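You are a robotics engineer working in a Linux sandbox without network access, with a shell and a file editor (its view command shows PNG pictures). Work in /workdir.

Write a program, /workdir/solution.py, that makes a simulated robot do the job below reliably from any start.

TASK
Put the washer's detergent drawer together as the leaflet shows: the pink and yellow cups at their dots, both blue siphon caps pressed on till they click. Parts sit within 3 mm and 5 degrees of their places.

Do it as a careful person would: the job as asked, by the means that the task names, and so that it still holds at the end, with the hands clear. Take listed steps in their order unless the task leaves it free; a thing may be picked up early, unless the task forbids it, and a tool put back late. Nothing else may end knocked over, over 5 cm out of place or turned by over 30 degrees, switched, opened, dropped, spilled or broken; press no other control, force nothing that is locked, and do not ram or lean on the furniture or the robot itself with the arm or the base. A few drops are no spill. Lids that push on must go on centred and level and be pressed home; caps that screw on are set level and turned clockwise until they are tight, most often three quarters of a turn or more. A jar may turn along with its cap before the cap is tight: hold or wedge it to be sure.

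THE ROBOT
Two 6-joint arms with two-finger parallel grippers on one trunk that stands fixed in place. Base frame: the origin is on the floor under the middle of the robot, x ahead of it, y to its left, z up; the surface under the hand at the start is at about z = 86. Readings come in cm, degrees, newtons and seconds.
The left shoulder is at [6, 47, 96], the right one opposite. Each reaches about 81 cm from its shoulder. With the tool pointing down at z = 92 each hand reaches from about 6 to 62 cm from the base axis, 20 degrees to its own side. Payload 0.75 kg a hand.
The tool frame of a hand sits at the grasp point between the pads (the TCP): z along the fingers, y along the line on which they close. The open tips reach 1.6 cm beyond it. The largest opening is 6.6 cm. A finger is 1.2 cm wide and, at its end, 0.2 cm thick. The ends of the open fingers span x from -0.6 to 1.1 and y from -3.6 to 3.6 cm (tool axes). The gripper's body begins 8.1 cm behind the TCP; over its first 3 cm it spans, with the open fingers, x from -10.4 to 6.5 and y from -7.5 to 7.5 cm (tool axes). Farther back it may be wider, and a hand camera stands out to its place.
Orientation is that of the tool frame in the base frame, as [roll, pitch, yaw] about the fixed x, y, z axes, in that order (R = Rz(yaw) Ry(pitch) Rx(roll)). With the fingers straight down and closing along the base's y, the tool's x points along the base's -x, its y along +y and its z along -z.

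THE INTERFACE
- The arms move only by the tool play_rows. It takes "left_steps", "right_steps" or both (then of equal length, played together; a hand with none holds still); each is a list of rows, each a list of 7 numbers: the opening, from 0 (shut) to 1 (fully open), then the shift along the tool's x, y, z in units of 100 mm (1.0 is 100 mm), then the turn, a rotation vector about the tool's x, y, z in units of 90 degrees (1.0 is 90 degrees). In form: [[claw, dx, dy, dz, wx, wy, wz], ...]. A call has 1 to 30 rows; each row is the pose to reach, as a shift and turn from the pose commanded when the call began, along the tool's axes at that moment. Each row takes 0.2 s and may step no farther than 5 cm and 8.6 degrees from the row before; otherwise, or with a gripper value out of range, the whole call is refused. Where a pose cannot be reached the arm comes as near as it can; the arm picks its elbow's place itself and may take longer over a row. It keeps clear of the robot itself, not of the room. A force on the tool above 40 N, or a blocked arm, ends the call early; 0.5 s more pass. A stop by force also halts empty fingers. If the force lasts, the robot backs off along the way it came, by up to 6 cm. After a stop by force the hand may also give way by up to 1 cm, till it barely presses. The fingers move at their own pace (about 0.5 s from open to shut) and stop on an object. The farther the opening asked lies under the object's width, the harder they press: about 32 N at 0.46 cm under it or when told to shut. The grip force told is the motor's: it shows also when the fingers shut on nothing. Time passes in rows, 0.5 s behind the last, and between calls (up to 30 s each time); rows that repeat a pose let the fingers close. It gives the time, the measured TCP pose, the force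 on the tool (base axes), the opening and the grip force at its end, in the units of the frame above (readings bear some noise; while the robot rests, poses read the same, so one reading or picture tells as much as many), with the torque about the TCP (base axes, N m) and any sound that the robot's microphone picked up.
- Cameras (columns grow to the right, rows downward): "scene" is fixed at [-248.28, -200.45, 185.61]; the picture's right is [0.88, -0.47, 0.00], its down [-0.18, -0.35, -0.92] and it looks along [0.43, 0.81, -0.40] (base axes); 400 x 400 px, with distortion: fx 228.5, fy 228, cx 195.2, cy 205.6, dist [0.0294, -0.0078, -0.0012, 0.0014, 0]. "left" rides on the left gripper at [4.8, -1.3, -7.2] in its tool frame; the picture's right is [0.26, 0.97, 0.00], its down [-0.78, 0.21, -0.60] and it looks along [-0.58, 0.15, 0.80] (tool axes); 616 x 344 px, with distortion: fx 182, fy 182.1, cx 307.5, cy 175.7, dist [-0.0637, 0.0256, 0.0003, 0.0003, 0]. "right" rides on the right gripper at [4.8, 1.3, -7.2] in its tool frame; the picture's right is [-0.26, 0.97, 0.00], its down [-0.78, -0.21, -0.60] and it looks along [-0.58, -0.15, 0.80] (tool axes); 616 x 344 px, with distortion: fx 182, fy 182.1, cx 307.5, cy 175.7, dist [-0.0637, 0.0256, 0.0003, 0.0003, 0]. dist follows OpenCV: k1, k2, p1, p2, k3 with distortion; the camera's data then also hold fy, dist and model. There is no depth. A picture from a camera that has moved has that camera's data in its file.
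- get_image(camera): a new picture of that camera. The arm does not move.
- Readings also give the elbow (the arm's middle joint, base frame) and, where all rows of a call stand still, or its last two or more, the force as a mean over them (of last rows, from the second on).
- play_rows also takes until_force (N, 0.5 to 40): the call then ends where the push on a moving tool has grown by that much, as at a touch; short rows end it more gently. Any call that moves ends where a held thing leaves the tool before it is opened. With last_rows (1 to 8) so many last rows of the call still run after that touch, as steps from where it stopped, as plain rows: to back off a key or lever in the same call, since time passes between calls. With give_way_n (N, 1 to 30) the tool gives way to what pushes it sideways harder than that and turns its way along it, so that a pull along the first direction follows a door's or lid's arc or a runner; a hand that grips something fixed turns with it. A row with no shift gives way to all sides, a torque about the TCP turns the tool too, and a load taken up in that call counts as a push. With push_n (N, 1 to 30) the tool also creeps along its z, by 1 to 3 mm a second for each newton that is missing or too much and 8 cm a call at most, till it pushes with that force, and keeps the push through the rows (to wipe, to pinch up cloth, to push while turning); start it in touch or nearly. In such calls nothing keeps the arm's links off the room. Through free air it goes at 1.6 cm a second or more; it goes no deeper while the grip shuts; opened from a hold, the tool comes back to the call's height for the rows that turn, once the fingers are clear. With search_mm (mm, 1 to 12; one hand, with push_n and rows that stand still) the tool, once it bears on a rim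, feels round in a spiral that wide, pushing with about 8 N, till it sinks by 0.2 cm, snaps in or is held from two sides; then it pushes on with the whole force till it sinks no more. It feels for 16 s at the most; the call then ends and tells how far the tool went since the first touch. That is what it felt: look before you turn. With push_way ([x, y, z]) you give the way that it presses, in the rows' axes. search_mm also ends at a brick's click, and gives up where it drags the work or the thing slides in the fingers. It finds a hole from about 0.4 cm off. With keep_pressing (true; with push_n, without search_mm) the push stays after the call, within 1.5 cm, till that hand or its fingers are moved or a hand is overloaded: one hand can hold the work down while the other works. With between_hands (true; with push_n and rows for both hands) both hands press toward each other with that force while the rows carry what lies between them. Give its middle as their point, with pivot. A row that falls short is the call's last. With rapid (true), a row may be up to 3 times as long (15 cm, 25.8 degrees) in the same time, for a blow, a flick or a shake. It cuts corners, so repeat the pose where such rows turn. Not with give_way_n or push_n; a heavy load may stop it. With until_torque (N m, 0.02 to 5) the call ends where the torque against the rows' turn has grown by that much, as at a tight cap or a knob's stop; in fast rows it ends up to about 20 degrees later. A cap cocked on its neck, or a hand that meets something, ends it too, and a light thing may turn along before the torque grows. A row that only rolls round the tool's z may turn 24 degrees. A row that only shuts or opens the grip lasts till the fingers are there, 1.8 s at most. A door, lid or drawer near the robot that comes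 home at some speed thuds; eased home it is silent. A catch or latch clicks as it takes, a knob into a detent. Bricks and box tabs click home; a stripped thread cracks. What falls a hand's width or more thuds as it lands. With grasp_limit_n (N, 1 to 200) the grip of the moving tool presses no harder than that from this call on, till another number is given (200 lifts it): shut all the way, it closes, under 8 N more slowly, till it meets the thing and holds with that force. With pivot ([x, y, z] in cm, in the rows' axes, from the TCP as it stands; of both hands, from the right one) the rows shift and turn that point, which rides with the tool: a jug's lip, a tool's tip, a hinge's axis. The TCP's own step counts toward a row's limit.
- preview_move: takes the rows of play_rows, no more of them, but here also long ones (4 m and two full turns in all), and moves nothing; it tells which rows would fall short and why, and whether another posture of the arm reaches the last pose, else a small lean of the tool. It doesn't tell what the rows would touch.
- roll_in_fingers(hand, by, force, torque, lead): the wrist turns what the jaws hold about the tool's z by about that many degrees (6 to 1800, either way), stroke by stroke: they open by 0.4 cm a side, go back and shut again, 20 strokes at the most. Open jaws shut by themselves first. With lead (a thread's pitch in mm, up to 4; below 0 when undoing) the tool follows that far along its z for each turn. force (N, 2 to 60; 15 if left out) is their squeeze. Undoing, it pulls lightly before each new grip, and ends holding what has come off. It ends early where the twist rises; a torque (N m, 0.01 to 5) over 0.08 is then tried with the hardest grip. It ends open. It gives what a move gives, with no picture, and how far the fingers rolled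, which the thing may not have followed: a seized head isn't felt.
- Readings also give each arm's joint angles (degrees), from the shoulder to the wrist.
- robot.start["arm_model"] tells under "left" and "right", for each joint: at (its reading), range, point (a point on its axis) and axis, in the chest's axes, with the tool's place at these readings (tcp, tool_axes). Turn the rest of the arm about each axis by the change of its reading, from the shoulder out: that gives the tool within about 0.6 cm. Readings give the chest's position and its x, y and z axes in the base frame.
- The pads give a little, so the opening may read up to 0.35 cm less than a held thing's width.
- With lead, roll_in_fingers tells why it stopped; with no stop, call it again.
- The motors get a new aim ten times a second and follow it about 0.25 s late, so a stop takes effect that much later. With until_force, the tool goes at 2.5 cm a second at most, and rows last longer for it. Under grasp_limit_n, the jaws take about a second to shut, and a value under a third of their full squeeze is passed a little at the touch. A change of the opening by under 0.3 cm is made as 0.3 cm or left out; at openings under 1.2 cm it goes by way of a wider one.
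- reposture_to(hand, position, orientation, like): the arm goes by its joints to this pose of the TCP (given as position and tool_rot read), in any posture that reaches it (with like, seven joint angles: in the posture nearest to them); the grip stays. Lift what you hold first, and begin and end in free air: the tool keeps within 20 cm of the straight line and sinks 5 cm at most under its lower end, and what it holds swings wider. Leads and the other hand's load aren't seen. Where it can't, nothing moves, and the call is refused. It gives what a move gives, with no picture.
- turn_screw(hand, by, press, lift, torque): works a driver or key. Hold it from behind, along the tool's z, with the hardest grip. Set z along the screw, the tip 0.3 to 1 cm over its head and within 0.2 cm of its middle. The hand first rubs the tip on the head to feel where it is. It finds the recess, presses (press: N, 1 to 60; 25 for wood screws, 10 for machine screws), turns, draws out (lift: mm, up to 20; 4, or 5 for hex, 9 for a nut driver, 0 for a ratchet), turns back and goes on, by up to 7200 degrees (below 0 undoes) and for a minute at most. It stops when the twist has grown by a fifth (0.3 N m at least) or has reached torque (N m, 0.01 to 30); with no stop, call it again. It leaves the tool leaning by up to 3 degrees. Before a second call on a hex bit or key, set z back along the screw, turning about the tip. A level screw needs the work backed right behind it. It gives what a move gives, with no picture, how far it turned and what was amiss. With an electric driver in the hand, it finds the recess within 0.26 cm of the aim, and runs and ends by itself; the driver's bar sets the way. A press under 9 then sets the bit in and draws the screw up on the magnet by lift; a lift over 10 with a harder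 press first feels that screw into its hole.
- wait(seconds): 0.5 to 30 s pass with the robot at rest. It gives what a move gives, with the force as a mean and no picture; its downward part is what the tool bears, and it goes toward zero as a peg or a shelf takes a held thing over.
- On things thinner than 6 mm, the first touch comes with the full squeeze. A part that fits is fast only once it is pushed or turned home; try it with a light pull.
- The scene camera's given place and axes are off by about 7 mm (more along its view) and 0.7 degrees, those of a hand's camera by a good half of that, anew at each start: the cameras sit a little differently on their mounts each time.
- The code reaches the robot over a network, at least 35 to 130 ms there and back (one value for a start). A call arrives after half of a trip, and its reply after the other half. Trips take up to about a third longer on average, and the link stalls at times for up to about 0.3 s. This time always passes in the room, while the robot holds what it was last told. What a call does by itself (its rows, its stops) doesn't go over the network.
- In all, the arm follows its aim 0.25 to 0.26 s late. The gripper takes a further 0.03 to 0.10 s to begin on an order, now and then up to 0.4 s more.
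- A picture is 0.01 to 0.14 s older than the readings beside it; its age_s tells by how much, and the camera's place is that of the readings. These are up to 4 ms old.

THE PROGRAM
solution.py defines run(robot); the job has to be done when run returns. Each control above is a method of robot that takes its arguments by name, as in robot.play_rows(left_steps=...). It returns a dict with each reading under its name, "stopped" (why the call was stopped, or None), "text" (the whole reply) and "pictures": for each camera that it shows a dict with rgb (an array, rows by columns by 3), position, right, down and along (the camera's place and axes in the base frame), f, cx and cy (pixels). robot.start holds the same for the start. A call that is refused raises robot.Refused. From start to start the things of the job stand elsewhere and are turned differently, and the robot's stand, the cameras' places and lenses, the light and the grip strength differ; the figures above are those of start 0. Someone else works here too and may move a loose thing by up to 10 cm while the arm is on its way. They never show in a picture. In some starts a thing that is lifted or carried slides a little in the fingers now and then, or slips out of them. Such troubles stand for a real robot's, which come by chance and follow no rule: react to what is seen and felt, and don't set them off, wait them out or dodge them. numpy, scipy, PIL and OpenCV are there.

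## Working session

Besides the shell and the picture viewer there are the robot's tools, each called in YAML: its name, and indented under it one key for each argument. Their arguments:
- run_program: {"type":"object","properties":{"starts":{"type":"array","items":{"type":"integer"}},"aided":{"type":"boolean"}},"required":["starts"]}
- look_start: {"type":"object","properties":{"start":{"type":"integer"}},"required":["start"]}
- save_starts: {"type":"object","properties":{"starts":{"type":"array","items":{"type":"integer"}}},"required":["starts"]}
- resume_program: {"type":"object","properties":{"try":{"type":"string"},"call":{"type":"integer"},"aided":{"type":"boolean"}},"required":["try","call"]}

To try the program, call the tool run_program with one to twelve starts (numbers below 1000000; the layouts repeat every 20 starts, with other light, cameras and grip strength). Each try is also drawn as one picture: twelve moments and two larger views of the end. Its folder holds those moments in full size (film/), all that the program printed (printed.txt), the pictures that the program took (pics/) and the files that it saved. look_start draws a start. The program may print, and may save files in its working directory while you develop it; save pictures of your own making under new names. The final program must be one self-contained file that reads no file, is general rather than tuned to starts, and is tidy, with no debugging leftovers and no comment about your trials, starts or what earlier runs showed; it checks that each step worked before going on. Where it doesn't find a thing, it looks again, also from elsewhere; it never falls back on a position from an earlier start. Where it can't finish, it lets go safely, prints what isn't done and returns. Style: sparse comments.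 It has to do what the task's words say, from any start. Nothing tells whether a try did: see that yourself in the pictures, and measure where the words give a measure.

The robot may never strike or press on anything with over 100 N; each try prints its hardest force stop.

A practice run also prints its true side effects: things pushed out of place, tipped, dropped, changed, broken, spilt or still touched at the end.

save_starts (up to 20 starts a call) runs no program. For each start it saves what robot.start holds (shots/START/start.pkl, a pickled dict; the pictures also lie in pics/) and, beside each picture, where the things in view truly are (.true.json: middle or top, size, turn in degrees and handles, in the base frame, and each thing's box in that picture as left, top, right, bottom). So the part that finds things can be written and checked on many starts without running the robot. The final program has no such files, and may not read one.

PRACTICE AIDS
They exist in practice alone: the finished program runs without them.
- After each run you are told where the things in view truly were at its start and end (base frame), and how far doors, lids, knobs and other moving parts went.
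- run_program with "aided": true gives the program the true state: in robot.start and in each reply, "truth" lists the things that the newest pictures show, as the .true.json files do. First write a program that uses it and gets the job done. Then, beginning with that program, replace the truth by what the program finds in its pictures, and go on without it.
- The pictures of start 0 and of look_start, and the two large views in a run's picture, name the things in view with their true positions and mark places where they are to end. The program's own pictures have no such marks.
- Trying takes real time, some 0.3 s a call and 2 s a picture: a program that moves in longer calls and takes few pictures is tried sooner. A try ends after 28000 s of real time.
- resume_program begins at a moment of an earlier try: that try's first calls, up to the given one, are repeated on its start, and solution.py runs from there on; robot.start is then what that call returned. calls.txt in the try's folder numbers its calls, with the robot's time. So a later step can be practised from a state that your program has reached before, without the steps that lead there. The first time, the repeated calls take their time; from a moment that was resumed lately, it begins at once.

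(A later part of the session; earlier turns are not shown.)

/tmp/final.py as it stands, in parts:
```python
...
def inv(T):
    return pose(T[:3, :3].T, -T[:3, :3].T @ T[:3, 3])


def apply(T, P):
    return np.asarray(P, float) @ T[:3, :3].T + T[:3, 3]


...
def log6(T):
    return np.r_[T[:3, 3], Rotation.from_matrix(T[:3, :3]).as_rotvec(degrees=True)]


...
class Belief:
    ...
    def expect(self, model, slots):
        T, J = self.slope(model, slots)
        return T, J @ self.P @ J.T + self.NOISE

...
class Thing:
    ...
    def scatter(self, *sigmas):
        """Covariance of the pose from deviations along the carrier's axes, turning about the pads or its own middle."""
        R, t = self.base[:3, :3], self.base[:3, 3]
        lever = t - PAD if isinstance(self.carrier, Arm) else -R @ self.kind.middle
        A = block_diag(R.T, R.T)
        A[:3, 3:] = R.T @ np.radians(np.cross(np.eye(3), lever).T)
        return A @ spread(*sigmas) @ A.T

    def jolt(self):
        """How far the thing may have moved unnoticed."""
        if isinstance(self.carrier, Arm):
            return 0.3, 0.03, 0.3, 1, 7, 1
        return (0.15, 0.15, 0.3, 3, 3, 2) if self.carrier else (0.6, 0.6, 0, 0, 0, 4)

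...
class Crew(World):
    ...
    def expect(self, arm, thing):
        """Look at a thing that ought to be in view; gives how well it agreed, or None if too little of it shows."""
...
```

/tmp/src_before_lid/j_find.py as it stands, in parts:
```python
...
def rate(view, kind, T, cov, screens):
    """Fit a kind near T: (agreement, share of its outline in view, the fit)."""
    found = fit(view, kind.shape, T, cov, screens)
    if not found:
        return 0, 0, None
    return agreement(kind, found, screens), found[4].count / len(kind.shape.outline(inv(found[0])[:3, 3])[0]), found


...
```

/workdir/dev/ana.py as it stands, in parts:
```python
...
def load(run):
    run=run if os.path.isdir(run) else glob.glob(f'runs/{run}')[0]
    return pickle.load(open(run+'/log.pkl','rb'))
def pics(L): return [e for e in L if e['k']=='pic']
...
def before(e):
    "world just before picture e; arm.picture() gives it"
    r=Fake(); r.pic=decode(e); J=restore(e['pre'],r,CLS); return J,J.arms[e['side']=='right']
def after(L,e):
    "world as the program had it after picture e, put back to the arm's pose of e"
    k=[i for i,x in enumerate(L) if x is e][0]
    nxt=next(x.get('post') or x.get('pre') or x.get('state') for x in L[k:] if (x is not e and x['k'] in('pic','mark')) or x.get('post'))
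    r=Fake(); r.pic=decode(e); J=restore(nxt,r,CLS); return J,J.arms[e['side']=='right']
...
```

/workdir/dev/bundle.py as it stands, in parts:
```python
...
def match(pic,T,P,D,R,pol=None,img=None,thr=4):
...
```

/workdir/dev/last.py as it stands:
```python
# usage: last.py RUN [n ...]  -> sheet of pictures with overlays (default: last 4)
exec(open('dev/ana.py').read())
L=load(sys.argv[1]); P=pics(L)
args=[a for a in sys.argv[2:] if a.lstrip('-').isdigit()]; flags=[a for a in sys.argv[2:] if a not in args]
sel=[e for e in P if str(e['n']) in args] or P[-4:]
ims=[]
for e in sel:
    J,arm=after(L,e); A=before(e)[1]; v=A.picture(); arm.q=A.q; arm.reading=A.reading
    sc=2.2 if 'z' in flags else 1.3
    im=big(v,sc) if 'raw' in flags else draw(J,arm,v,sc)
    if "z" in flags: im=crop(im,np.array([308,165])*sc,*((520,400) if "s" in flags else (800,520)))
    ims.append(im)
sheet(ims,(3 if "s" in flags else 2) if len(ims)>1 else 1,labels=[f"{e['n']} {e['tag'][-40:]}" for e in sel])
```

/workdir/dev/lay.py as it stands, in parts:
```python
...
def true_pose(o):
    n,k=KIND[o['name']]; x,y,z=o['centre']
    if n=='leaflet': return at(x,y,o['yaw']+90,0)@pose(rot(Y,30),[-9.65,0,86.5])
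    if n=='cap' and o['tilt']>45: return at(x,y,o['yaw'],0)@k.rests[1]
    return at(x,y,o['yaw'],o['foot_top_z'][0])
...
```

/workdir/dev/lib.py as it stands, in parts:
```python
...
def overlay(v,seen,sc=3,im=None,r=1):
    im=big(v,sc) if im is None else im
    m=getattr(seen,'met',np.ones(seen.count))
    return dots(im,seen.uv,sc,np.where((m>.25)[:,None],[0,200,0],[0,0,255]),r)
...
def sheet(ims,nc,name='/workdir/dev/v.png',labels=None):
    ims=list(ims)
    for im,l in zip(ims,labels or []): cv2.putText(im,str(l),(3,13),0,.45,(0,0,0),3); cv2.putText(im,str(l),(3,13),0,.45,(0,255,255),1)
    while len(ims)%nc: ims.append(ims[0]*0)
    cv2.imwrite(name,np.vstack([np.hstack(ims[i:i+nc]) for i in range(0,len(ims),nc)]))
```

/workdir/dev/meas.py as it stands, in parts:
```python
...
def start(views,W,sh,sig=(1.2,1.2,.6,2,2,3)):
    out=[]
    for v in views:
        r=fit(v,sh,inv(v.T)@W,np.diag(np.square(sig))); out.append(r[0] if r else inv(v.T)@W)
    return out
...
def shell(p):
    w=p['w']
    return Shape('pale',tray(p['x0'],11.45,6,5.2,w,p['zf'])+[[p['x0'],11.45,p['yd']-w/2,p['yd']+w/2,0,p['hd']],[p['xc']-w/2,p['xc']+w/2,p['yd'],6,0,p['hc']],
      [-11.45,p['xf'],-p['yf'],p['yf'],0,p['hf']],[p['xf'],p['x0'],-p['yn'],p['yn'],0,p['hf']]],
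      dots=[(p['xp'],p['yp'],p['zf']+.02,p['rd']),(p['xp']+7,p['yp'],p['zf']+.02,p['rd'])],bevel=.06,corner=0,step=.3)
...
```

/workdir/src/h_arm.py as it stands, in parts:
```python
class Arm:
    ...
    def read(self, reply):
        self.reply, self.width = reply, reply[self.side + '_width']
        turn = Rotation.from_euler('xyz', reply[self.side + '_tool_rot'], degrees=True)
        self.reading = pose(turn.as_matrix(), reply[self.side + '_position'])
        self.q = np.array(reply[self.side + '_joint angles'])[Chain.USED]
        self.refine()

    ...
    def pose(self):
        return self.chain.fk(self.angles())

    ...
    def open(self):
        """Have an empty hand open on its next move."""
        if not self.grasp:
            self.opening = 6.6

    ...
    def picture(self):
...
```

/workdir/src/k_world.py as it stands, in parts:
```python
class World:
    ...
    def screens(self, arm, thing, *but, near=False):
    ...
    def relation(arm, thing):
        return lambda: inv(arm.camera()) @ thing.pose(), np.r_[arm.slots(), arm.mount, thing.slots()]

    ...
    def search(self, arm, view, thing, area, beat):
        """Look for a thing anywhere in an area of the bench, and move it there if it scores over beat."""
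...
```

```bash
cd /workdir && export OMP_NUM_THREADS=1; grep -E "look.*shell" runs/037_start208/notes.txt | sed 's/  */ /g' | awk '{print $1,$5,$6}' | grep shell | tr '\n' ';' | sed 's/shell //g'; cat > dev/b2.py <<'E'
exec(open('dev/ana.py').read())
L=load(sys.argv[1]); ims=[]; lab=[]
for e in pics(L):
    if str(e['n']) in sys.argv[2:]:
        J,arm=before(e); v=arm.picture(); t=J.shell
        rel=J.relation(arm,t); T,cov=J.belief.expect(*rel)
        s,shown,found=rate(v,t.kind,T,cov+t.scatter(*t.jolt()),J.screens(arm,t,near=True))
        print(e['n'],s,shown,found[3],np.percentile(arm.wood,70,axis=0),len(arm.wood))
        ims.append(overlay(v,found[4],1.3)); lab.append(f"{e['n']} {s:.2f}")
        ims.append(cv2.resize(cv2.cvtColor((v.tone['pale']*255).astype(np.uint8),cv2.COLOR_GRAY2BGR),ims[-1].shape[1::-1])); lab.append('pale')
sheet(ims,2,labels=lab)
E
python dev/b2.py 037_start208 58 121; cat src/j_find.py
```

```text
[21] 0.33;[32] 0.35;[33] 0.34;[35] 0.40;[37] 0.36;[39] 0.39;[41] 0.42;[43] 0.43;[46] 0.40;[58] 0.27;[67] 0.25;[76] 0.21;[85] 0.27;[93] 0.53;[95] 0.41;[97] 0.37;[102] 0.41;[121] 0.17;[130] 0.38;[131] 0.35;[133] 0.34;[135] 0.32;[137] 0.30;[139] 0.33;[141] 0.34;[144] 0.32;[198] 0.35;[201] 0.35;[203] 0.32;[205] 0.30;[207] 0.28;[210] 0.38;[213] 0.33;[221] 0.33;[222] 0.32;[274] 0.39;[277] 0.37;[279] 0.34;[281] 0.37;[283] 0.35;[286] 0.39;[289] 0.34;[297] 0.37;[298] 0.39;[301] 0.43;[303] 0.43;[305] 0.41;[311] 0.33;[324] 0.57;[325] 0.59;[327] 0.56;[329] 0.57;[331] 0.58;[333] 0.56;[335] 0.65;[337] 0.67;[340] 0.61;[352] 0.45;[353] 0.46;[355] 0.48;[357] 0.49;[359] 0.44;[361] 0.44;[363] 0.49;[365] 0.48;[367] 0.51;[369] 0.52;[371] 0.54;[376] 0.63;[388] 0.58;[389] 0.60;[391] 0.64;[393] 0.64;[395] 0.62;[397] 0.60;[399] 0.56;[401] 0.59;[403] 0.61;[408] 0.55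;[421] 0.53;[422] 0.52;[424] 0.54;[426] 0.53;[428] 0.55;[430] 0.54;[432] 0.57;[434] 0.59;[436] 0.62;[438] 0.56;[441] 0.52;[445] 0.45;[448] 0.57;58 0.2753383232941746 0.46 0.31914652301085533 [0.062 0.148] 1
121 0.1743531435597405 0.5495403472931563 0.3147659905454713 [0.062 0.148] 1


def agreement(kind, found, screens):
    """How well a fit explains the picture, from 0 to 1: edges met in the worst direction, times the colour's fill."""
    T, _, _, share, seen = found
    view = seen.view
    power = seen.weight[:, None] * seen.J[:, :3] ** 2
    slack = 0.03 * power.sum()
    worst = ((seen.met @ power + slack * share) / (power.sum(0) + slack)).min()
    C = apply(T, kind.core)
    uv = view.project(C)[None]
    shown = view.open_at(uv)[0]
    for S, boxes in screens:
        shown[shown] &= ~hidden(apply(inv(S), C[shown]), inv(S)[:3, 3], boxes)
    fill = view.pick(view.tone[kind.shape.colour], uv)[0][shown].mean() if shown.any() else 0.5
    floor = 0.65 if kind is STRAINER else 0.4  # the strainer's slots show what is behind it
    return (share + worst) / 2 * (floor + (1 - floor) * ramp(fill, 0.1, 0.7))


def edge_maps(view, tone):
    """Edge strength in eight directions, where the given colour is near."""
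    scale = 1 / (8 * (view.smooth.mean(2, keepdims=True) + 25))
    gx, gy = [cv2.Sobel(view.smooth, cv2.CV_32F, *order) * scale for order in ((1, 0), (0, 1))]
    near, maps = 0.15 + 0.85 * cv2.dilate(tone, np.ones((3, 3))), []
    gx, gy = [2 * g - g.mean(2, keepdims=True) * 1.42 for g in (gx, gy)]
    whole = (gx ** 2 + gy ** 2).sum(2)
    for a in np.arange(8) * np.pi / 8:
        power = ((np.cos(a) * gx + np.sin(a) * gy) ** 2).sum(2)
        maps.append((power / (whole + 1e-9)) ** 5 * power / (power + 0.03 ** 2) * near)
    return np.array(maps, np.float32)


def candidates(view, camera, kind, rests, area, screens, count=8):
    """Poses on the bench, within area, where the picture could show the kind, best first."""
    to_camera, unexplained = inv(camera), view.free.copy()
    for S, boxes in screens:
        for box in boxes.reshape(-1, 3, 2):
            corners = apply(S, np.stack(np.meshgrid(*box), -1).reshape(-1, 3))
            if corners[:, 2].min() > 1:
                cv2.fillConvexPoly(unexplained, cv2.convexHull(view.project(corners).round().astype(np.int32)), 0)
    tone = view.tone[kind.shape.colour] * unexplained
    maps, step, found = edge_maps(view, tone), np.clip(kind.radius / 7, 0.35, 1.8), []
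    wide = lru_cache(None)(lambda r: np.array([cv2.GaussianBlur(cv2.dilate(m, np.ones((2 * r + 1,) * 2)), (0, 0), 0.6 * r) for m in maps]))
    cells = np.mgrid[area[0]:area[1]:step, area[2]:area[3]:step, 0:1].reshape(3, -1).T
    for rest in rests:
        C = apply(to_camera, cells + apply(rest, kind.middle))
        uv = view.project(C).round().astype(int)
        inside = (C[:, 2] > 3) & (uv >= 0).all(1) & (uv < view.size).all(1)
        spots = cells[inside][cv2.dilate(tone, np.ones((5, 5)))[uv[inside, 1], uv[inside, 0]] > 0.5]
        upright = tipped(rest) < 1
        period = 360 / len(kind.turns) if upright else 360
        tiles = np.floor(spots[:, :2] / max(8, kind.radius * 1.3)) @ [1000, 1]
        for tile in np.unique(tiles):
            group = spots[tiles == tile]
            middle = group.mean(0)
            distance = np.linalg.norm(camera[:3, 3] - middle - BENCH * Z)
            field = wide(int(np.clip(0.5 * step * view.focal[0] / distance + 0.5, 1, 6)))
            for yaw in np.arange(0, period, min(20, np.degrees(step / kind.radius))):
                T = shift(middle) @ spin(yaw) @ rest
                P, along, _, sort, _ = kind.shape.outline(apply(inv(T), camera[:3, 3]))
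                take = np.flatnonzero(sort != CREASE)
                take = take[np.linspace(0, len(take) - 1, 70).astype(int)]
                C = apply(to_camera @ T, P[take])
                tangent = view.project(apply(to_camera @ T, P[take] + 0.05 * along[take])) - view.project(C)
                way = np.round(np.arctan2(tangent[:, 0], -tangent[:, 1]) * 8 / np.pi).astype(int) % 8
                u, v = np.moveaxis(view.project(C + ((group - middle) @ camera[:3, :3])[:, None]).round().astype(int), 2, 0)
                shown = (u >= 0) & (u < view.size[0]) & (v >= 0) & (v < view.size[1])
                u, v = u * shown, v * shown
                weight = shown * unexplained[v, u] * np.linalg.norm(tangent, axis=1)
                score = (field[way, v, u] * weight).sum(1) / (0.75 * weight.sum(1) + 0.25 * np.linalg.norm(tangent, axis=1).sum())
                found += [(score[k], shift(group[k] - middle) @ T) for k in np.argsort(-score)[:2]]
    chosen = []
    for _, T in sorted(found, key=lambda item: -item[0]):
        if len(chosen) < count and all(apart(kind, T, other) > 2.5 * step for other in chosen):
            chosen.append(T)
    return chosen


def apart(kind, A, B):
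    """How far two poses of a kind differ at its corners, at most."""
    corners = kind.skin[[0, -1]]
    return min(np.linalg.norm(apply(A @ turn, corners) - apply(B, corners), axis=1).max() for turn in kind.turns)


def rate(view, kind, T, cov, screens):
    """Fit a kind near T: (agreement, share of its outline in view, the fit)."""
    found = fit(view, kind.shape, T, cov, screens)
    if not found:
        return 0, 0, None
    return agreement(kind, found, screens), found[4].count / len(kind.shape.outline(inv(found[0])[:3, 3])[0]), found


def detect(view, camera, doubt, kind, poses, screens):
    """Of poses on the bench, and the look-alikes of the best, the one that fits best: (score, pose, length of edge explained)."""
    step = np.clip(kind.radius / 7, 0.5, 1.5)

    def tried(T):
        R = block_diag(T[:3, :3], T[:3, :3])
        cov = R.T @ spread(step, step, 0.2 + 0.15 * doubt, doubt, doubt, np.degrees(step / kind.radius)) @ R
        score, shown, found = rate(view, kind, inv(camera) @ T, cov, screens)
        if not found:
            return 0, T, 0
        return score * min(1, 0.45 + shown), camera @ found[0], found[4].weight @ (found[4].met - 0.25)

    best = max(map(tried, poses), key=first, default=(0, None, 0))
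    if best[0] > 0.2:
        best = max([best, *[tried(best[1] @ twin) for twin in kind.twins if tipped(best[1] @ twin @ inv(best[1])) < 30]], key=first)
    return best
```

View /workdir/dev/v.png

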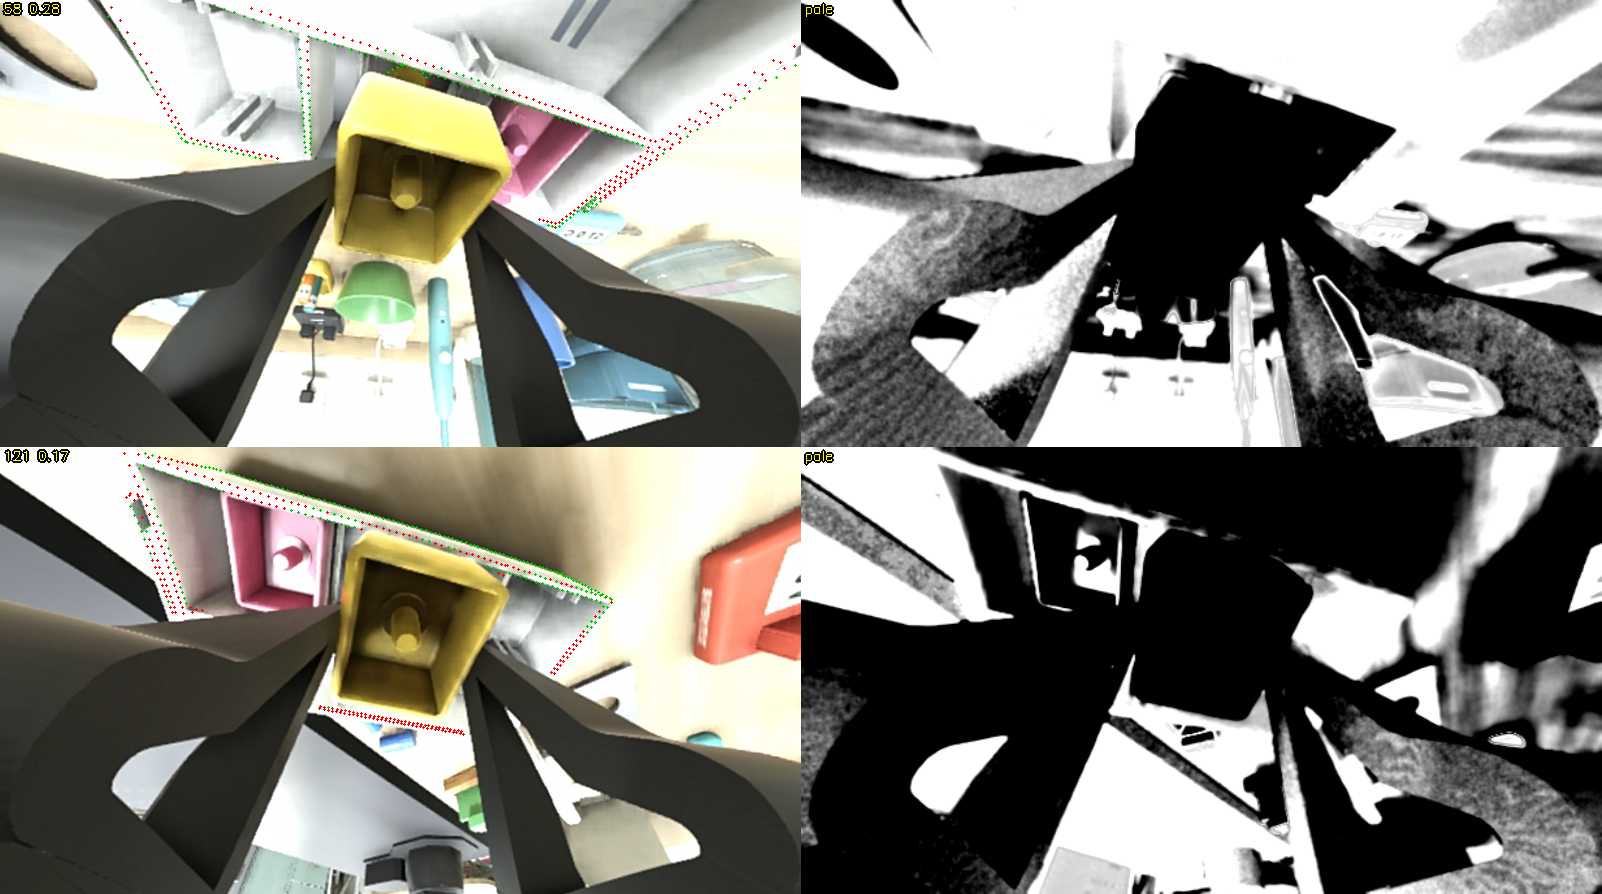

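```bash
cd /workdir && export OMP_NUM_THREADS=1; cat > dev/b3.py <<'E'
import glob,re,collections,sys
part=sys.argv[1]
rows=collections.defaultdict(list)
for d in sorted(glob.glob('runs/0[23][0-9]_*')):
    if d[5:8]<'027': continue
    try: L=open(d+'/notes.txt').read().split('\n')
    except: continue
    cur=None
    for l in L:
        m=re.match(r'\[(\d+)\] PLAN %s %s ([\d.]+) (\w+) (-?\d+) ([\d.]+) None'%(part,part),l)
        if 'PLAN' in l or 'SITS' in l or 'TROUBLE' in l:
            if cur and (cur['tries'] or 'TROUBLE' in l): rows[cur['tilt']].append(f"{cur['tries']}"+('' if 'SITS' in l else '!')+(f"({d[5:8]}_{d.split('start')[1]})" if cur['tries']>1 or 'SITS' not in l else ''))
            cur=None
        if m: cur=dict(tilt=int(m[4]),tries=0,top=False)
        if cur and f'GO {part}' in l:
            top=float(re.search(r'GO \w+ \[ *(-?[\d.]+)',l)[1])>5.3
            cur['tries']+=top and not cur['top']; cur['top']=top
for t in sorted(rows): print(t,' '.join(rows[t]))
E
for p in panel gate strainer; do echo $p; python dev/b3.py $p; done; awk -F'[][]' '$2>=351 && $2<=397' runs/037_start202/notes.txt | grep -E "GO|width|REPLY" | sed 's/  */ /g' | cut -c1-120
```

```text
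panel
-15 1
-5 1 1 1
0 1 1 1 1 1 1 1 1 1 1 1 1
5 1 1 1 1 2(034_100) 1 1 1 0!(037_203)
10 1 1
15 1 1 1 1 1
20 1 1 1 1 1 1
25 2(029_83) 1 1 1 1 3!(037_203)
30 1 1
35 1 1 0!(029_85) 4!(029_85) 1 1 1 2(034_99) 1 1 2(035_116) 1 4!(037_202)
40 1 1 1
gate
-35 0!(028_74)
-5 0!(029_80)
0 2(034_101)
5 1 1 1 1 1
10 0!(029_80) 0!(029_80) 1
15 1 1 1 1 1 2(033_96) 1 1 1 1 1 1 1 1
20 2(027_60) 1 1 1 1 1 2(035_114)
25 2(027_59) 1 1 0!(029_80) 1 1 1 1 1 1 1 1 1 1
30 1 0!(028_75) 0!(028_76) 4!(029_77) 4(029_77) 1 3(029_84) 1 1 1 0!(034_103) 0!(034_103) 0!(034_103) 0!(034_103) 0!(034_103) 1 2(034_104) 2(035_123) 1
35 1 1 0!(028_73) 1 1 1 1
45 3(027_64) 1
strainer
-45 1
-20 0!(028_74)
-10 3(029_95) 0!(033_91) 0!(033_91) 0!(033_91) 0!(033_91) 1
0 1 1
5 1 0!(027_70) 1 1 1 1 1 0!(033_91) 0!(033_91) 0!(033_91) 0!(033_91) 0!(033_91) 1 1 1 1 1
10 2(027_72) 1 1 1
15 1 1 1 1 1
20 1 1 0!(033_91) 0!(033_91) 0!(033_91) 1 1 1
25 1 0!(028_74) 0!(028_74) 0!(028_74) 0!(028_75) 1 2(034_104) 1
30 4!(027_65) 1 0!(028_73) 1 0!(028_76) 1 1 0!(033_91) 0!(033_91) 1 1 1 1 1
35 1 1 1 1 1 1 1 0!(033_91) 1 1 1 1 1 1 1 1
40 1
45 1 1
[363] width 1.36 1.40 25.20
[370] GO panel [ 5.99 -1. 1. ] miss [ 0.05 -0.4 -0.19] [-0.72 0.45 -0.16] F 1.10
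[372] GO panel [ 5.99 -1. 1. ] miss [ 0.11 -0.14 0.05] [-0.17 0.02 0.05] F -0.90
[374] GO panel [ 5 -1 1] miss [-0.01 0.22 0.85] [-0.56 -1.2 1.06] F 6.90
[378] GO panel [ 5.99 -1. 1. ] miss [-0.02 -0.11 -0.26] [-0.5 -0.12 0.42] F -0.40
[380] GO panel [ 5 -1 1] miss [ 0.04 -0.04 0.69] [-0.02 0.23 0.12] F 4.00
[384] GO panel [ 5.99 -1. 1. ] miss [ 0.05 -0.1 -0.06] [ 0.01 0.15 -0.23] F 1.10
[386] GO panel [ 5 -1 1] miss [ 0.03 -0.02 0.81] [-0.58 -0.57 0.15] F 5.70
[390] GO panel [ 5.99 -1. 1. ] miss [-0.07 -0.16 -0.34] [-0.54 -0. 0.23] F -1.20
[392] GO panel [ 5.99 -1. 1. ] miss [-0.05 0.03 0.05] [ 0.15 0.35 -0.19] F -2.50
[394] GO panel [ 5 -1 1] miss [0.07 0.06 0.65] [-0.36 -0.08 -0.09] F 6.50
```

```bash
cd /workdir && export OMP_NUM_THREADS=1; cat > dev/b4.py <<'E'
exec(open('dev/ana.py').read())
L=load(sys.argv[1]); lo,hi=map(int,sys.argv[2:4])
for e in pics(L):
    if lo<=e['n']<=hi:
        J,arm=after(L,e); t=e['truth']; t=t['things'] if isinstance(t,dict) else t
        o={x['name']:x for x in t}
        if 'front panel' in o and 'detergent drawer shell' in o:
            S=true_pose(o['detergent drawer shell']); p=o['front panel']; P=J.things['panel']; rel=inv(J.shell.pose())@P.pose()
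            print(e['n'],'true',apply(inv(S),np.array(p['centre'])).round(2),'yaw',p['yaw']-o['detergent drawer shell']['yaw'],'tilt',p.get('tilt'),'| believed',apply(rel,np.array([0,0,3.5])).round(2),log6(rel)[3:].round(1))
E
python dev/b4.py 037_start202 366 396; python dev/last.py 037_start202 372 374 386 394 z
```

```text
367 true [-11.59   0.89  10.5 ] yaw 0.0 tilt 2 | believed [-11.8   -0.12  10.8 ] [-0.3 -0.5  0.4]
368 true [-11.6    0.99  10.4 ] yaw 0.0 tilt 2 | believed [-11.79  -0.11  10.75] [-1.  -0.3  0.6]
370 true [-11.64   0.19   9.1 ] yaw 0.0 tilt 7 | believed [-11.76  -0.91   9.29] [ 4.8  0.4 -0.2]
372 true [-11.56   0.39   9.3 ] yaw 0.0 tilt 8 | believed [-11.72  -0.68   9.52] [5.3 0.  0. ]
374 true [-11.68   0.79   9.1 ] yaw 1.0 tilt 5 | believed [-11.91  -0.3    9.34] [ 4.9 -1.1  1.1]
376 true [-11.68   0.69   9.4 ] yaw 1.0 tilt 5 | believed [-11.93  -0.44   9.59] [ 3.8 -1.6  1.3]
378 true [-11.66   0.49   9.  ] yaw 0.0 tilt 6 | believed [-11.85  -0.64   9.21] [ 5.  -0.1  0.4]
380 true [-11.56   0.49   9.  ] yaw -1.0 tilt 6 | believed [-11.77  -0.6    9.17] [5.5 0.2 0.1]
382 true [-11.66   0.39   9.5 ] yaw 0.0 tilt 6 | believed [-11.89  -0.72   9.68] [4.9 0.7 0.6]
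384 true [-11.36   0.51   9.2 ] yaw -1.0 tilt 6 | believed [-11.62  -0.66   9.41] [ 5.5  0.1 -0.2]
386 true [-11.47   0.6    9.1 ] yaw -1.0 tilt 5 | believed [-11.68  -0.54   9.3 ] [ 4.9 -0.6  0.2]
388 true [-11.66   0.49   9.5 ] yaw 0.0 tilt 4 | believed [-11.85  -0.65   9.7 ] [ 4.1 -0.7  0.6]
390 true [-11.86   0.47   8.9 ] yaw -1.0 tilt 5 | believed [-12.05  -0.68   9.13] [5.  0.  0.2]
392 true [-11.78   0.68   9.3 ] yaw -1.0 tilt 6 | believed [-12.01  -0.53   9.52] [ 5.6  0.3 -0.2]
394 true [-11.78   0.68   8.9 ] yaw -1.0 tilt 5 | believed [-11.92  -0.47   9.13] [ 5.1 -0.1 -0.1]
396 true [-11.87   0.57   9.5 ] yaw -1.0 tilt 5 | believed [-12.07  -0.55   9.73] [ 4.5 -0.2  0. ]
```

View /workdir/dev/v.png

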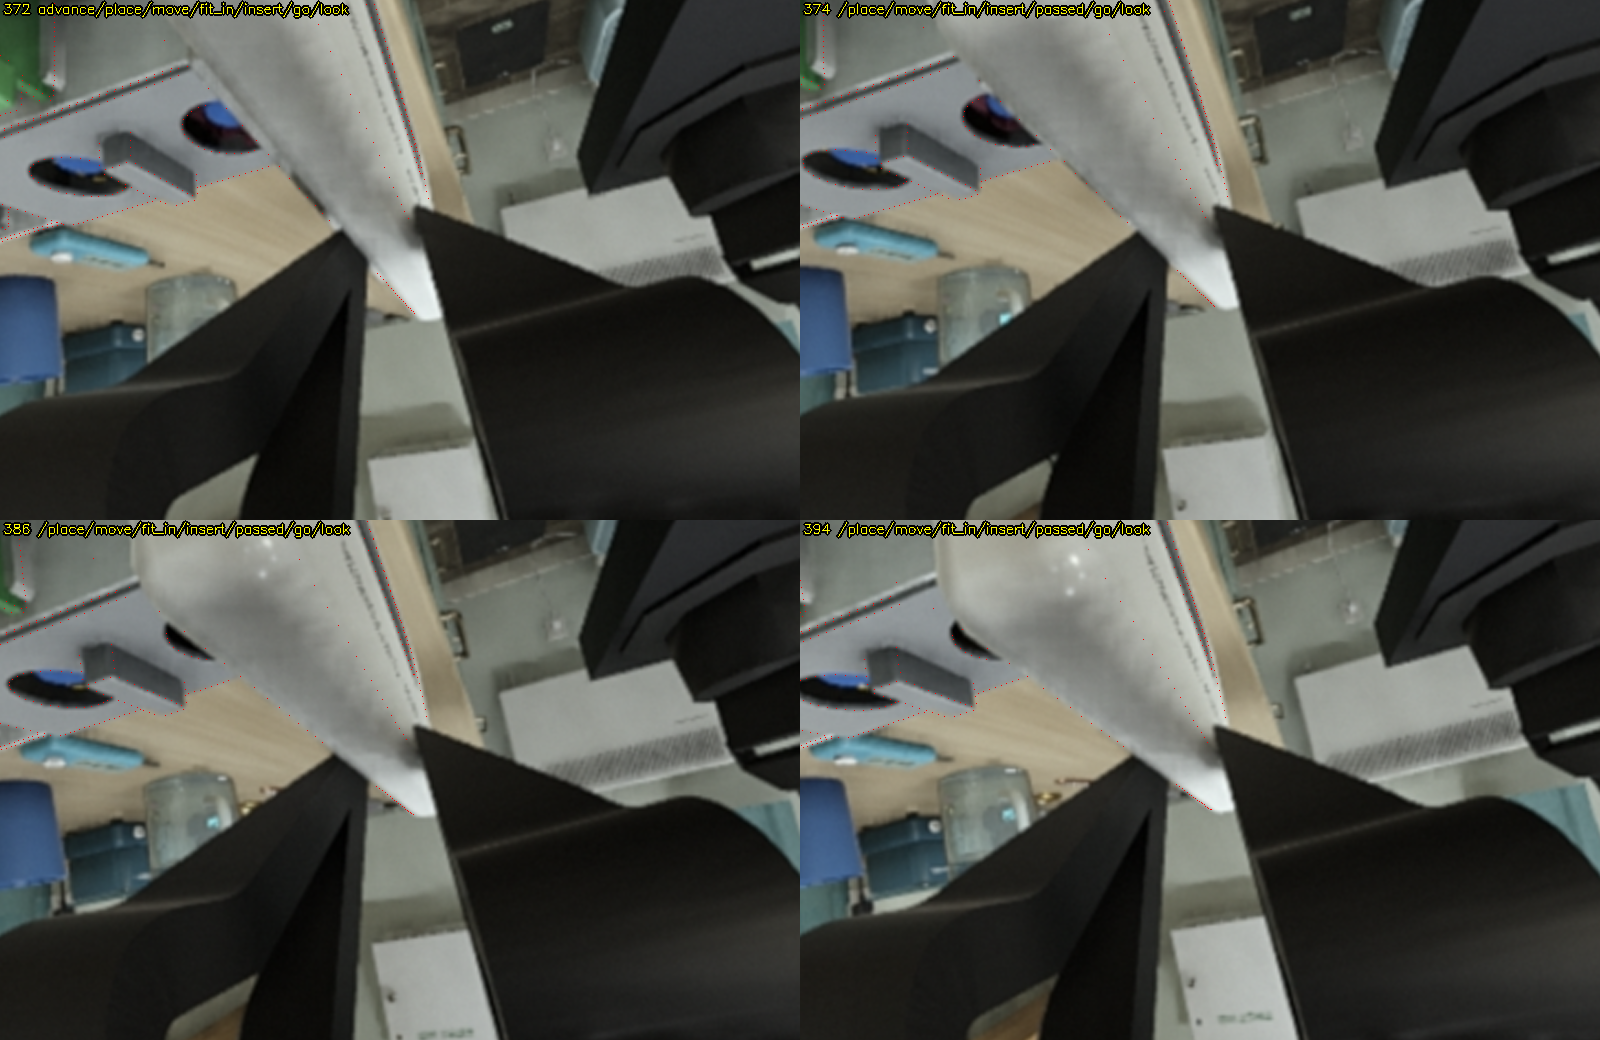

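```bash
cd /workdir && export OMP_NUM_THREADS=1; awk -F'[][]' '$2>=320 && $2<=370' runs/037_start202/notes.txt | grep -E "panel|width|grip" | sed 's/  */ /g' | cut -c1-150; cat > dev/b5.py <<'E'
exec(open('dev/ana.py').read())
L=load(sys.argv[1]); lo,hi=map(int,sys.argv[2:4])
for e in pics(L):
    if lo<=e['n']<=hi:
        J,arm=after(L,e); t=e['truth']; t=t['things'] if isinstance(t,dict) else t
        o={x['name']:x for x in t}; out=f"{e['n']} {arm.side[0]}"
        for n,k,m in (('front panel','panel',[0,0,3.5]),('detergent drawer shell','shell',[0,0,2.6])):
            if n in o and J.things[k].found():
                P=J.things[k]; out+=f" {k} err(own frame) {(apply(inv(P.pose()),np.array(o[n]['centre']))-m).round(2)}"
        P=J.things['panel']
        if P.found(): out+=f" sd {np.sqrt(np.diag(J.belief.expect(*J.relation(arm,P))[1])).round(2)}"
        print(out)
E
python dev/b5.py 037_start202 320 372;  python dev/last.py 037_start202 354 356 358 365 | tail -1
```

```text
[320] MARK next panel
[320] PLAN panel panel 0.85 right 20 1.40 [50.77 -8.97]
[322] look ['take', 'expect'] panel 0.55 [-0.17 0.05 0.13 0.06 -0.17 0.42]
[324] look ['take', 'expect'] panel 0.47 [-0.02 0.06 -0.05 -0.1 0.03 -0.11]
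[326] look ['move', 'take'] panel 0.44 [ 0.11 0.06 -0.07 0.02 -0.39 -0.14]
[326] grip miss [ 0.01 0.01 -0.22 -0.25 -0.06 0.1 ]
[328] look ['move', 'take'] panel 0.49 [ 0.04 0.07 0.01 0.06 -0.16 -0.12]
[328] grip miss [ 0.16 -0.03 0.04 -0.2 0.25 -0.09]
[329] width 1.36 1.40 26.50
[331] look ['place', 'move'] panel 0.56 [ 0.03 -0.09 0.05 -0.83 -0.41 0.22]
[333] look ['move', 'set_down'] panel 0.61 [ 0.01 0.02 -0.03 0.39 -0.18 -0.06]
[338] look ['set_down', 'expect'] panel 0.63 [-0.02 -0.38 0.13 -0.08 -0.7 0.34]
[338] MARK next panel
[338] PLAN panel shell 0.21 left 10 0.30 [46.73 12.76]
[345] grip miss [-0.1 -0.12 -0.1 0.18 -0.12 0.08]
[346] width 0.27 0.30 32.00
[351] MARK next panel
[351] PLAN panel panel 4.64 right 35 1.40 None
[354] look ['take', 'expect'] panel 0.55 [-0.01 -0.01 -0.13 -0.04 0.21 -0.08]
[356] look ['take', 'expect'] panel 0.43 [ 0.07 0.02 -0.05 0.02 -0.28 -0.1 ]
[358] look ['move', 'take'] panel 0.32 [ 0.07 0.16 0.2 0.3 -0.12 -0.07]
[358] grip miss [ 0.2 -0.07 0.03 -0.03 0.33 0.1 ]
[360] look ['move', 'take'] panel 0.45 [ 0.02 -0.01 -0.12 -0.22 -0.27 -0.05]
[360] grip miss [-0.21 -0.12 -0.02 -0.09 -0.76 -0.03]
[362] look ['move', 'take'] panel 0.51 [ 0.02 0.07 0.05 0.07 -0.08 -0.1 ]
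[362] grip miss [-0.08 -0.02 0.08 0.06 -0.34 -0.03]
[363] width 1.36 1.40 25.20
[365] look ['place', 'move'] panel 0.58 [ 0.03 -0.1 0.03 -0.87 -0.59 0.03]
[368] look ['move', 'fit_in'] shell 0.55 [ 0. -0.05 0.01 0.12 -0.06 -0.18] panel 0.51 [-0.01 -0.05 -0.05 -0.57 0.11 -0.01]
[368] MARK above panel
[370] look ['insert', 'go'] shell 0.48 [-0. 0.2 0.1 0.21 -0.17 -0.11] panel 0.43 [-0. 0.01 -0. -0.13 0.02 -0. ]
[370] GO panel [ 5.99 -1. 1. ] miss [ 0.05 -0.4 -0.19] [-0.72 0.45 -0.16] F 1.10
320 r panel err(own frame) [-0.39 -0.24  0.  ] shell err(own frame) [0.36 0.   0.  ] sd [0.14 0.13 0.1  0.28 0.31 0.38]
322 r panel err(own frame) [-0.35 -0.24 -0.  ] shell err(own frame) [ 0.36 -0.02  0.  ] sd [0.03 0.14 0.1  0.32 0.26 0.23]
324 r panel err(own frame) [-0.34 -0.25 -0.  ] shell err(own frame) [ 0.37 -0.03  0.  ] sd [0.03 0.05 0.08 0.3  0.23 0.21]
326 r panel err(own frame) [-0.32 -0.25  0.  ] shell err(own frame) [ 0.37 -0.03  0.  ] sd [0.03 0.05 0.06 0.28 0.21 0.2 ]
328 r panel err(own frame) [-0.31 -0.25  0.  ] shell err(own frame) [ 0.38 -0.04  0.  ] sd [0.03 0.04 0.05 0.26 0.2  0.19]
331 r panel err(own frame) [-0.34 -0.25 -0.02] shell err(own frame) [ 0.38 -0.04  0.  ] sd [0.03 0.06 0.05 0.51 0.29 0.27]
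333 r panel err(own frame) [-0.16 -0.35  0.01] shell err(own frame) [ 0.38 -0.04  0.  ] sd [0.03 0.06 0.05 0.51 0.24 0.24]
338 r panel err(own frame) [-0.03 -0.08 -0.  ] shell err(own frame) [ 0.4  -0.04  0.  ] sd [0.04 0.13 0.11 0.35 0.3  0.25]
341 l panel err(own frame) [-0.02 -0.08 -0.  ] shell err(own frame) [0.41 0.03 0.  ] sd [0.19 0.23 0.07 0.27 0.27 0.45]
343 l panel err(own frame) [-0.02 -0.08 -0.  ] shell err(own frame) [0.4  0.09 0.  ] sd [0.19 0.23 0.07 0.27 0.26 0.45]
345 l panel err(own frame) [-0.01 -0.08 -0.  ] shell err(own frame) [0.4  0.11 0.  ] sd [0.19 0.23 0.07 0.26 0.26 0.45]
351 l panel err(own frame) [-0.01 -0.08 -0.  ] shell err(own frame) [-0.33 -0.54 -0.01] sd [0.21 0.28 0.1  0.3  0.27 0.52]
354 r panel err(own frame) [-0.02 -0.04 -0.  ] shell err(own frame) [-0.33 -0.54 -0.01] sd [0.04 0.14 0.1  0.31 0.27 0.25]
356 r panel err(own frame) [ 0.02 -0.02 -0.  ] shell err(own frame) [-0.33 -0.54 -0.01] sd [0.03 0.08 0.06 0.28 0.24 0.22]
358 r panel err(own frame) [ 0.02 -0.02 -0.  ] shell err(own frame) [-0.33 -0.54 -0.01] sd [0.03 0.07 0.05 0.28 0.24 0.21]
360 r panel err(own frame) [ 0.05 -0.04 -0.01] shell err(own frame) [-0.33 -0.54 -0.01] sd [0.03 0.07 0.04 0.25 0.21 0.2 ]
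362 r panel err(own frame) [ 0.05 -0.05 -0.01] shell err(own frame) [-0.33 -0.54 -0.01] sd [0.03 0.08 0.05 0.25 0.21 0.19]
365 r panel err(own frame) [-0.02  0.23  0.  ] shell err(own frame) [-0.33 -0.54 -0.01] sd [0.03 0.1  0.05 0.5  0.28 0.27]
367 r panel err(own frame) [-0.08  0.55 -0.31] shell err(own frame) [-0.29 -0.49 -0.  ] sd [0.04 0.17 0.09 1.12 0.35 0.34]
368 r panel err(own frame) [-0.08  0.65 -0.35] shell err(own frame) [-0.28 -0.47  0.  ] sd [0.03 0.12 0.05 0.51 0.28 0.24]
370 r panel err(own frame) [-0.15  0.59 -0.24] shell err(own frame) [-0.27 -0.5   0.  ] sd [0.03 0.07 0.04 0.4  0.25 0.21]
372 r panel err(own frame) [-0.1   0.55 -0.27] shell err(own frame) [-0.26 -0.5   0.  ] sd [0.02 0.06 0.04 0.34 0.23 0.2 ]
```

View /workdir/dev/v.png

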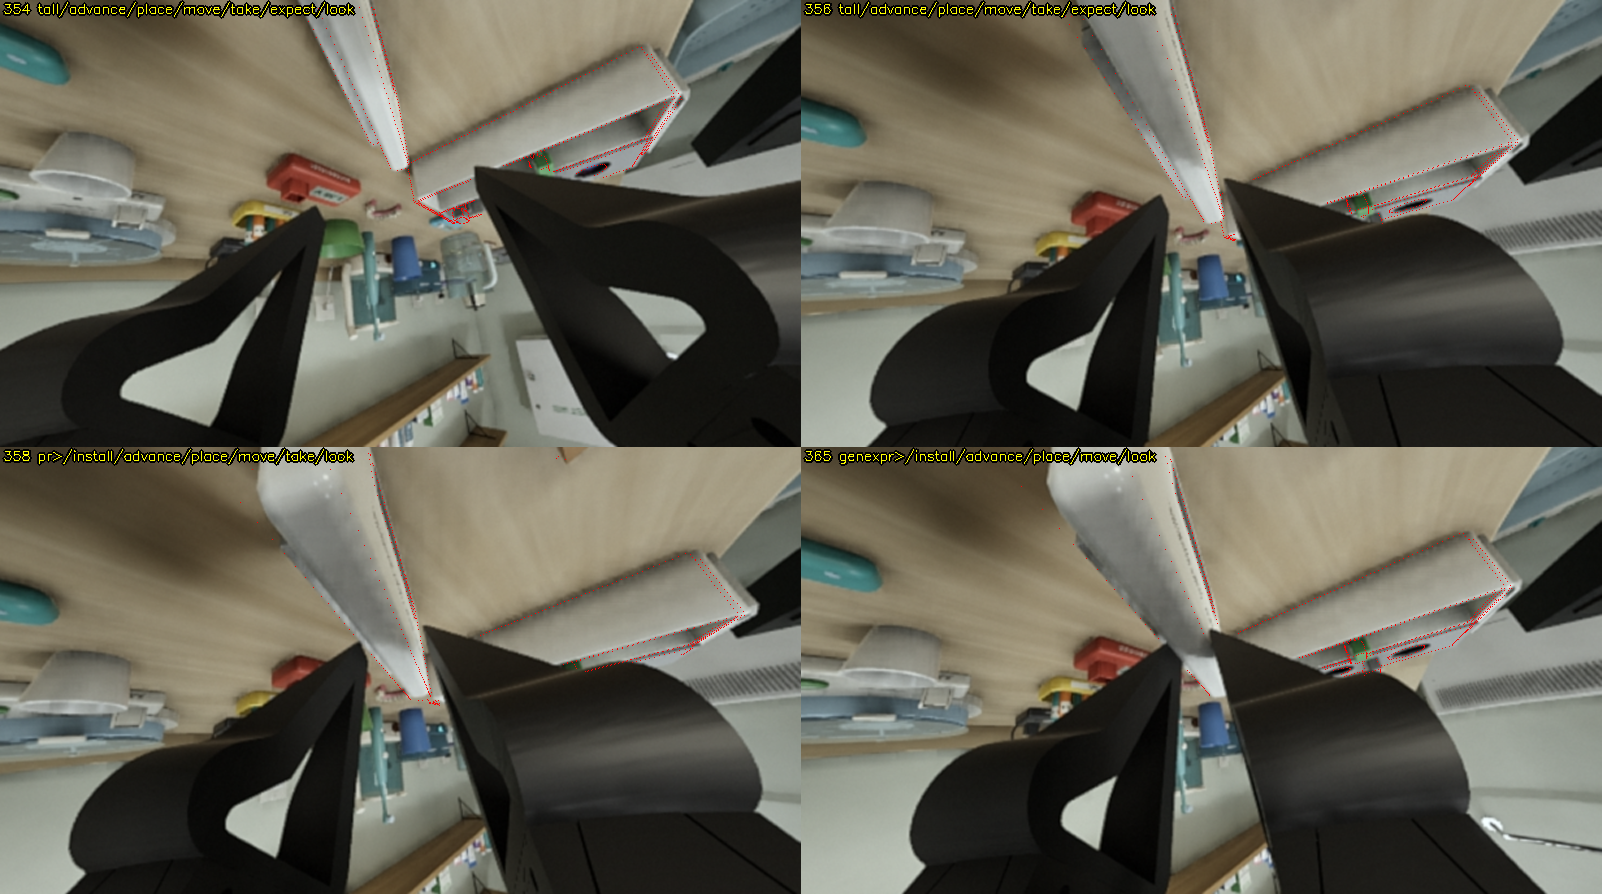

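```bash
cd /workdir && export OMP_NUM_THREADS=1; cp -r src dev/src_036; cat dev/edit.py; sed -n '/^def mark/,$p' dev/harness.py; python - <<'E'
import pickle,json,glob,numpy as np
st=pickle.load(open('shots/0/start.pkl','rb')); print(st['arm_model']['left']['range'])
for s in range(20):
    d={}
    for c in ('left','right','scene'):
        for o in json.load(open(f'shots/{s}/pics/000_{c}.true.json'))['things']: d[o['name']]=o
    o=d['detergent drawer shell']; a=np.radians(o['yaw']); back=o['centre'][0]+6*abs(np.sin(a))+11.45*abs(np.cos(a))
    print(s,round(back,1),[(n[:6],round(v['centre'][0]-back,1),v['centre'][1],v['size']) for n,v in d.items() if n in('bath thermometer','battery tester','denture')][:3 if s==0 else 1])
E
```

```text
def sub(p,*pairs):
    s=open(p).read()
    for a,b in zip(pairs[::2],pairs[1::2]):
        assert s.count(a)==1,(p,a,s.count(a)); s=s.replace(a,b)
    open(p,'w').write(s)
def mark(name): LOG.append(dict(k='mark', n=REC.n, name=name, state=snap())); note('MARK', name)
_look = Crew.look
def wrapped(self, arm, *things, **kw):
    before = [t.pose() for t in things]; a0 = arm.pose()
    r = _look(self, arm, *things, **kw); LOG[-1]['post'] = snap(); LOG[-1]['scores'] = dict(zip([t.name for t in things], r))
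    note('look', LOG[-1]['tag'].split('/')[-3:-1], *[x for t, s, T in zip(things, r, before) for x in (t.name, s if s is None else float(s), log6(inv(inv(a0) @ T) @ inv(arm.pose()) @ t.pose()))])
    return r
Crew.look = wrapped
def develop(robot, cls, body, blob=None):
    global JOB, REC
    REC = Recorder(robot); t0 = _time.time()
    try:
        if blob: JOB = restore(zlib.decompress(base64.b64decode(blob[0])), REC, cls); REC.n = blob[1]
        else: JOB = cls(REC)
        body(JOB)
    except Exception:
        note(traceback.format_exc()); print(traceback.format_exc()[-150:])
    LOG.append(dict(k='mark', n=REC.n, name='end', state=snap()))
    note('real', _time.time() - t0, 'cpu', _time.process_time(), 'sim', float(REC.t))
    pickle.dump(LOG, open('log.pkl', 'wb')); open('notes.txt', 'w').write('\n'.join(NOTES) + '\n')
[[-175.0, 175.0], [-104.0, 70.0], [0.0, 0.0], [2.0, 178.0], [-175.0, 175.0], [-105.0, 126.0], [-175.0, 175.0]]
0 54.9 [('bath t', np.float64(5.1), 30.6, [11.8, 4.0, 1.6]), ('batter', np.float64(7.1), -1.0, [10.0, 6.0, 3.8]), ('dentur', np.float64(8.9), 12.2, [6.6, 5.1, 1.9])]
1 49.5 [('bath t', np.float64(5.5), 40.6, [11.8, 4.0, 1.6])]
2 58.5 [('bath t', np.float64(6.5), 30.6, [11.8, 4.0, 1.6])]
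3 51.3 [('bath t', np.float64(3.7), 30.6, [11.8, 4.0, 1.6])]
4 61.2 [('bath t', np.float64(3.8), 30.6, [11.8, 4.0, 1.6])]
5 47.2 [('batter', np.float64(9.8), -1.0, [10.0, 6.0, 3.8])]
6 53.9 [('dentur', np.float64(9.9), 7.2, [6.6, 5.1, 1.9])]
7 50.0 [('batter', np.float64(7.0), -6.0, [10.0, 6.0, 3.8])]
8 50.7 [('batter', np.float64(6.3), -6.0, [10.0, 6.0, 3.8])]
9 50.9 [('bath t', np.float64(4.1), 30.6, [11.8, 4.0, 1.6])]
10 49.9 [('bath t', np.float64(5.1), 30.6, [11.8, 4.0, 1.6])]
11 55.0 [('bath t', np.float64(5.0), 35.6, [11.8, 4.0, 1.6])]
12 53.7 [('batter', np.float64(8.3), -1.0, [10.0, 6.0, 3.8])]
13 50.6 [('batter', np.float64(6.4), -6.0, [10.0, 6.0, 3.8])]
14 55.4 [('batter', np.float64(6.6), -6.0, [10.0, 6.0, 3.8])]
15 48.5 [('batter', np.float64(8.5), -1.0, [10.0, 6.0, 3.8])]
16 49.6 [('bath t', np.float64(5.4), 30.6, [11.8, 4.0, 1.6])]
17 51.2 [('batter', np.float64(5.8), -1.0, [10.0, 6.0, 3.8])]
18 56.2 [('batter', np.float64(5.8), 4.0, [10.0, 6.0, 3.8])]
19 61.4 [('bath t', np.float64(3.6), 35.6, [11.8, 4.0, 1.6])]
```

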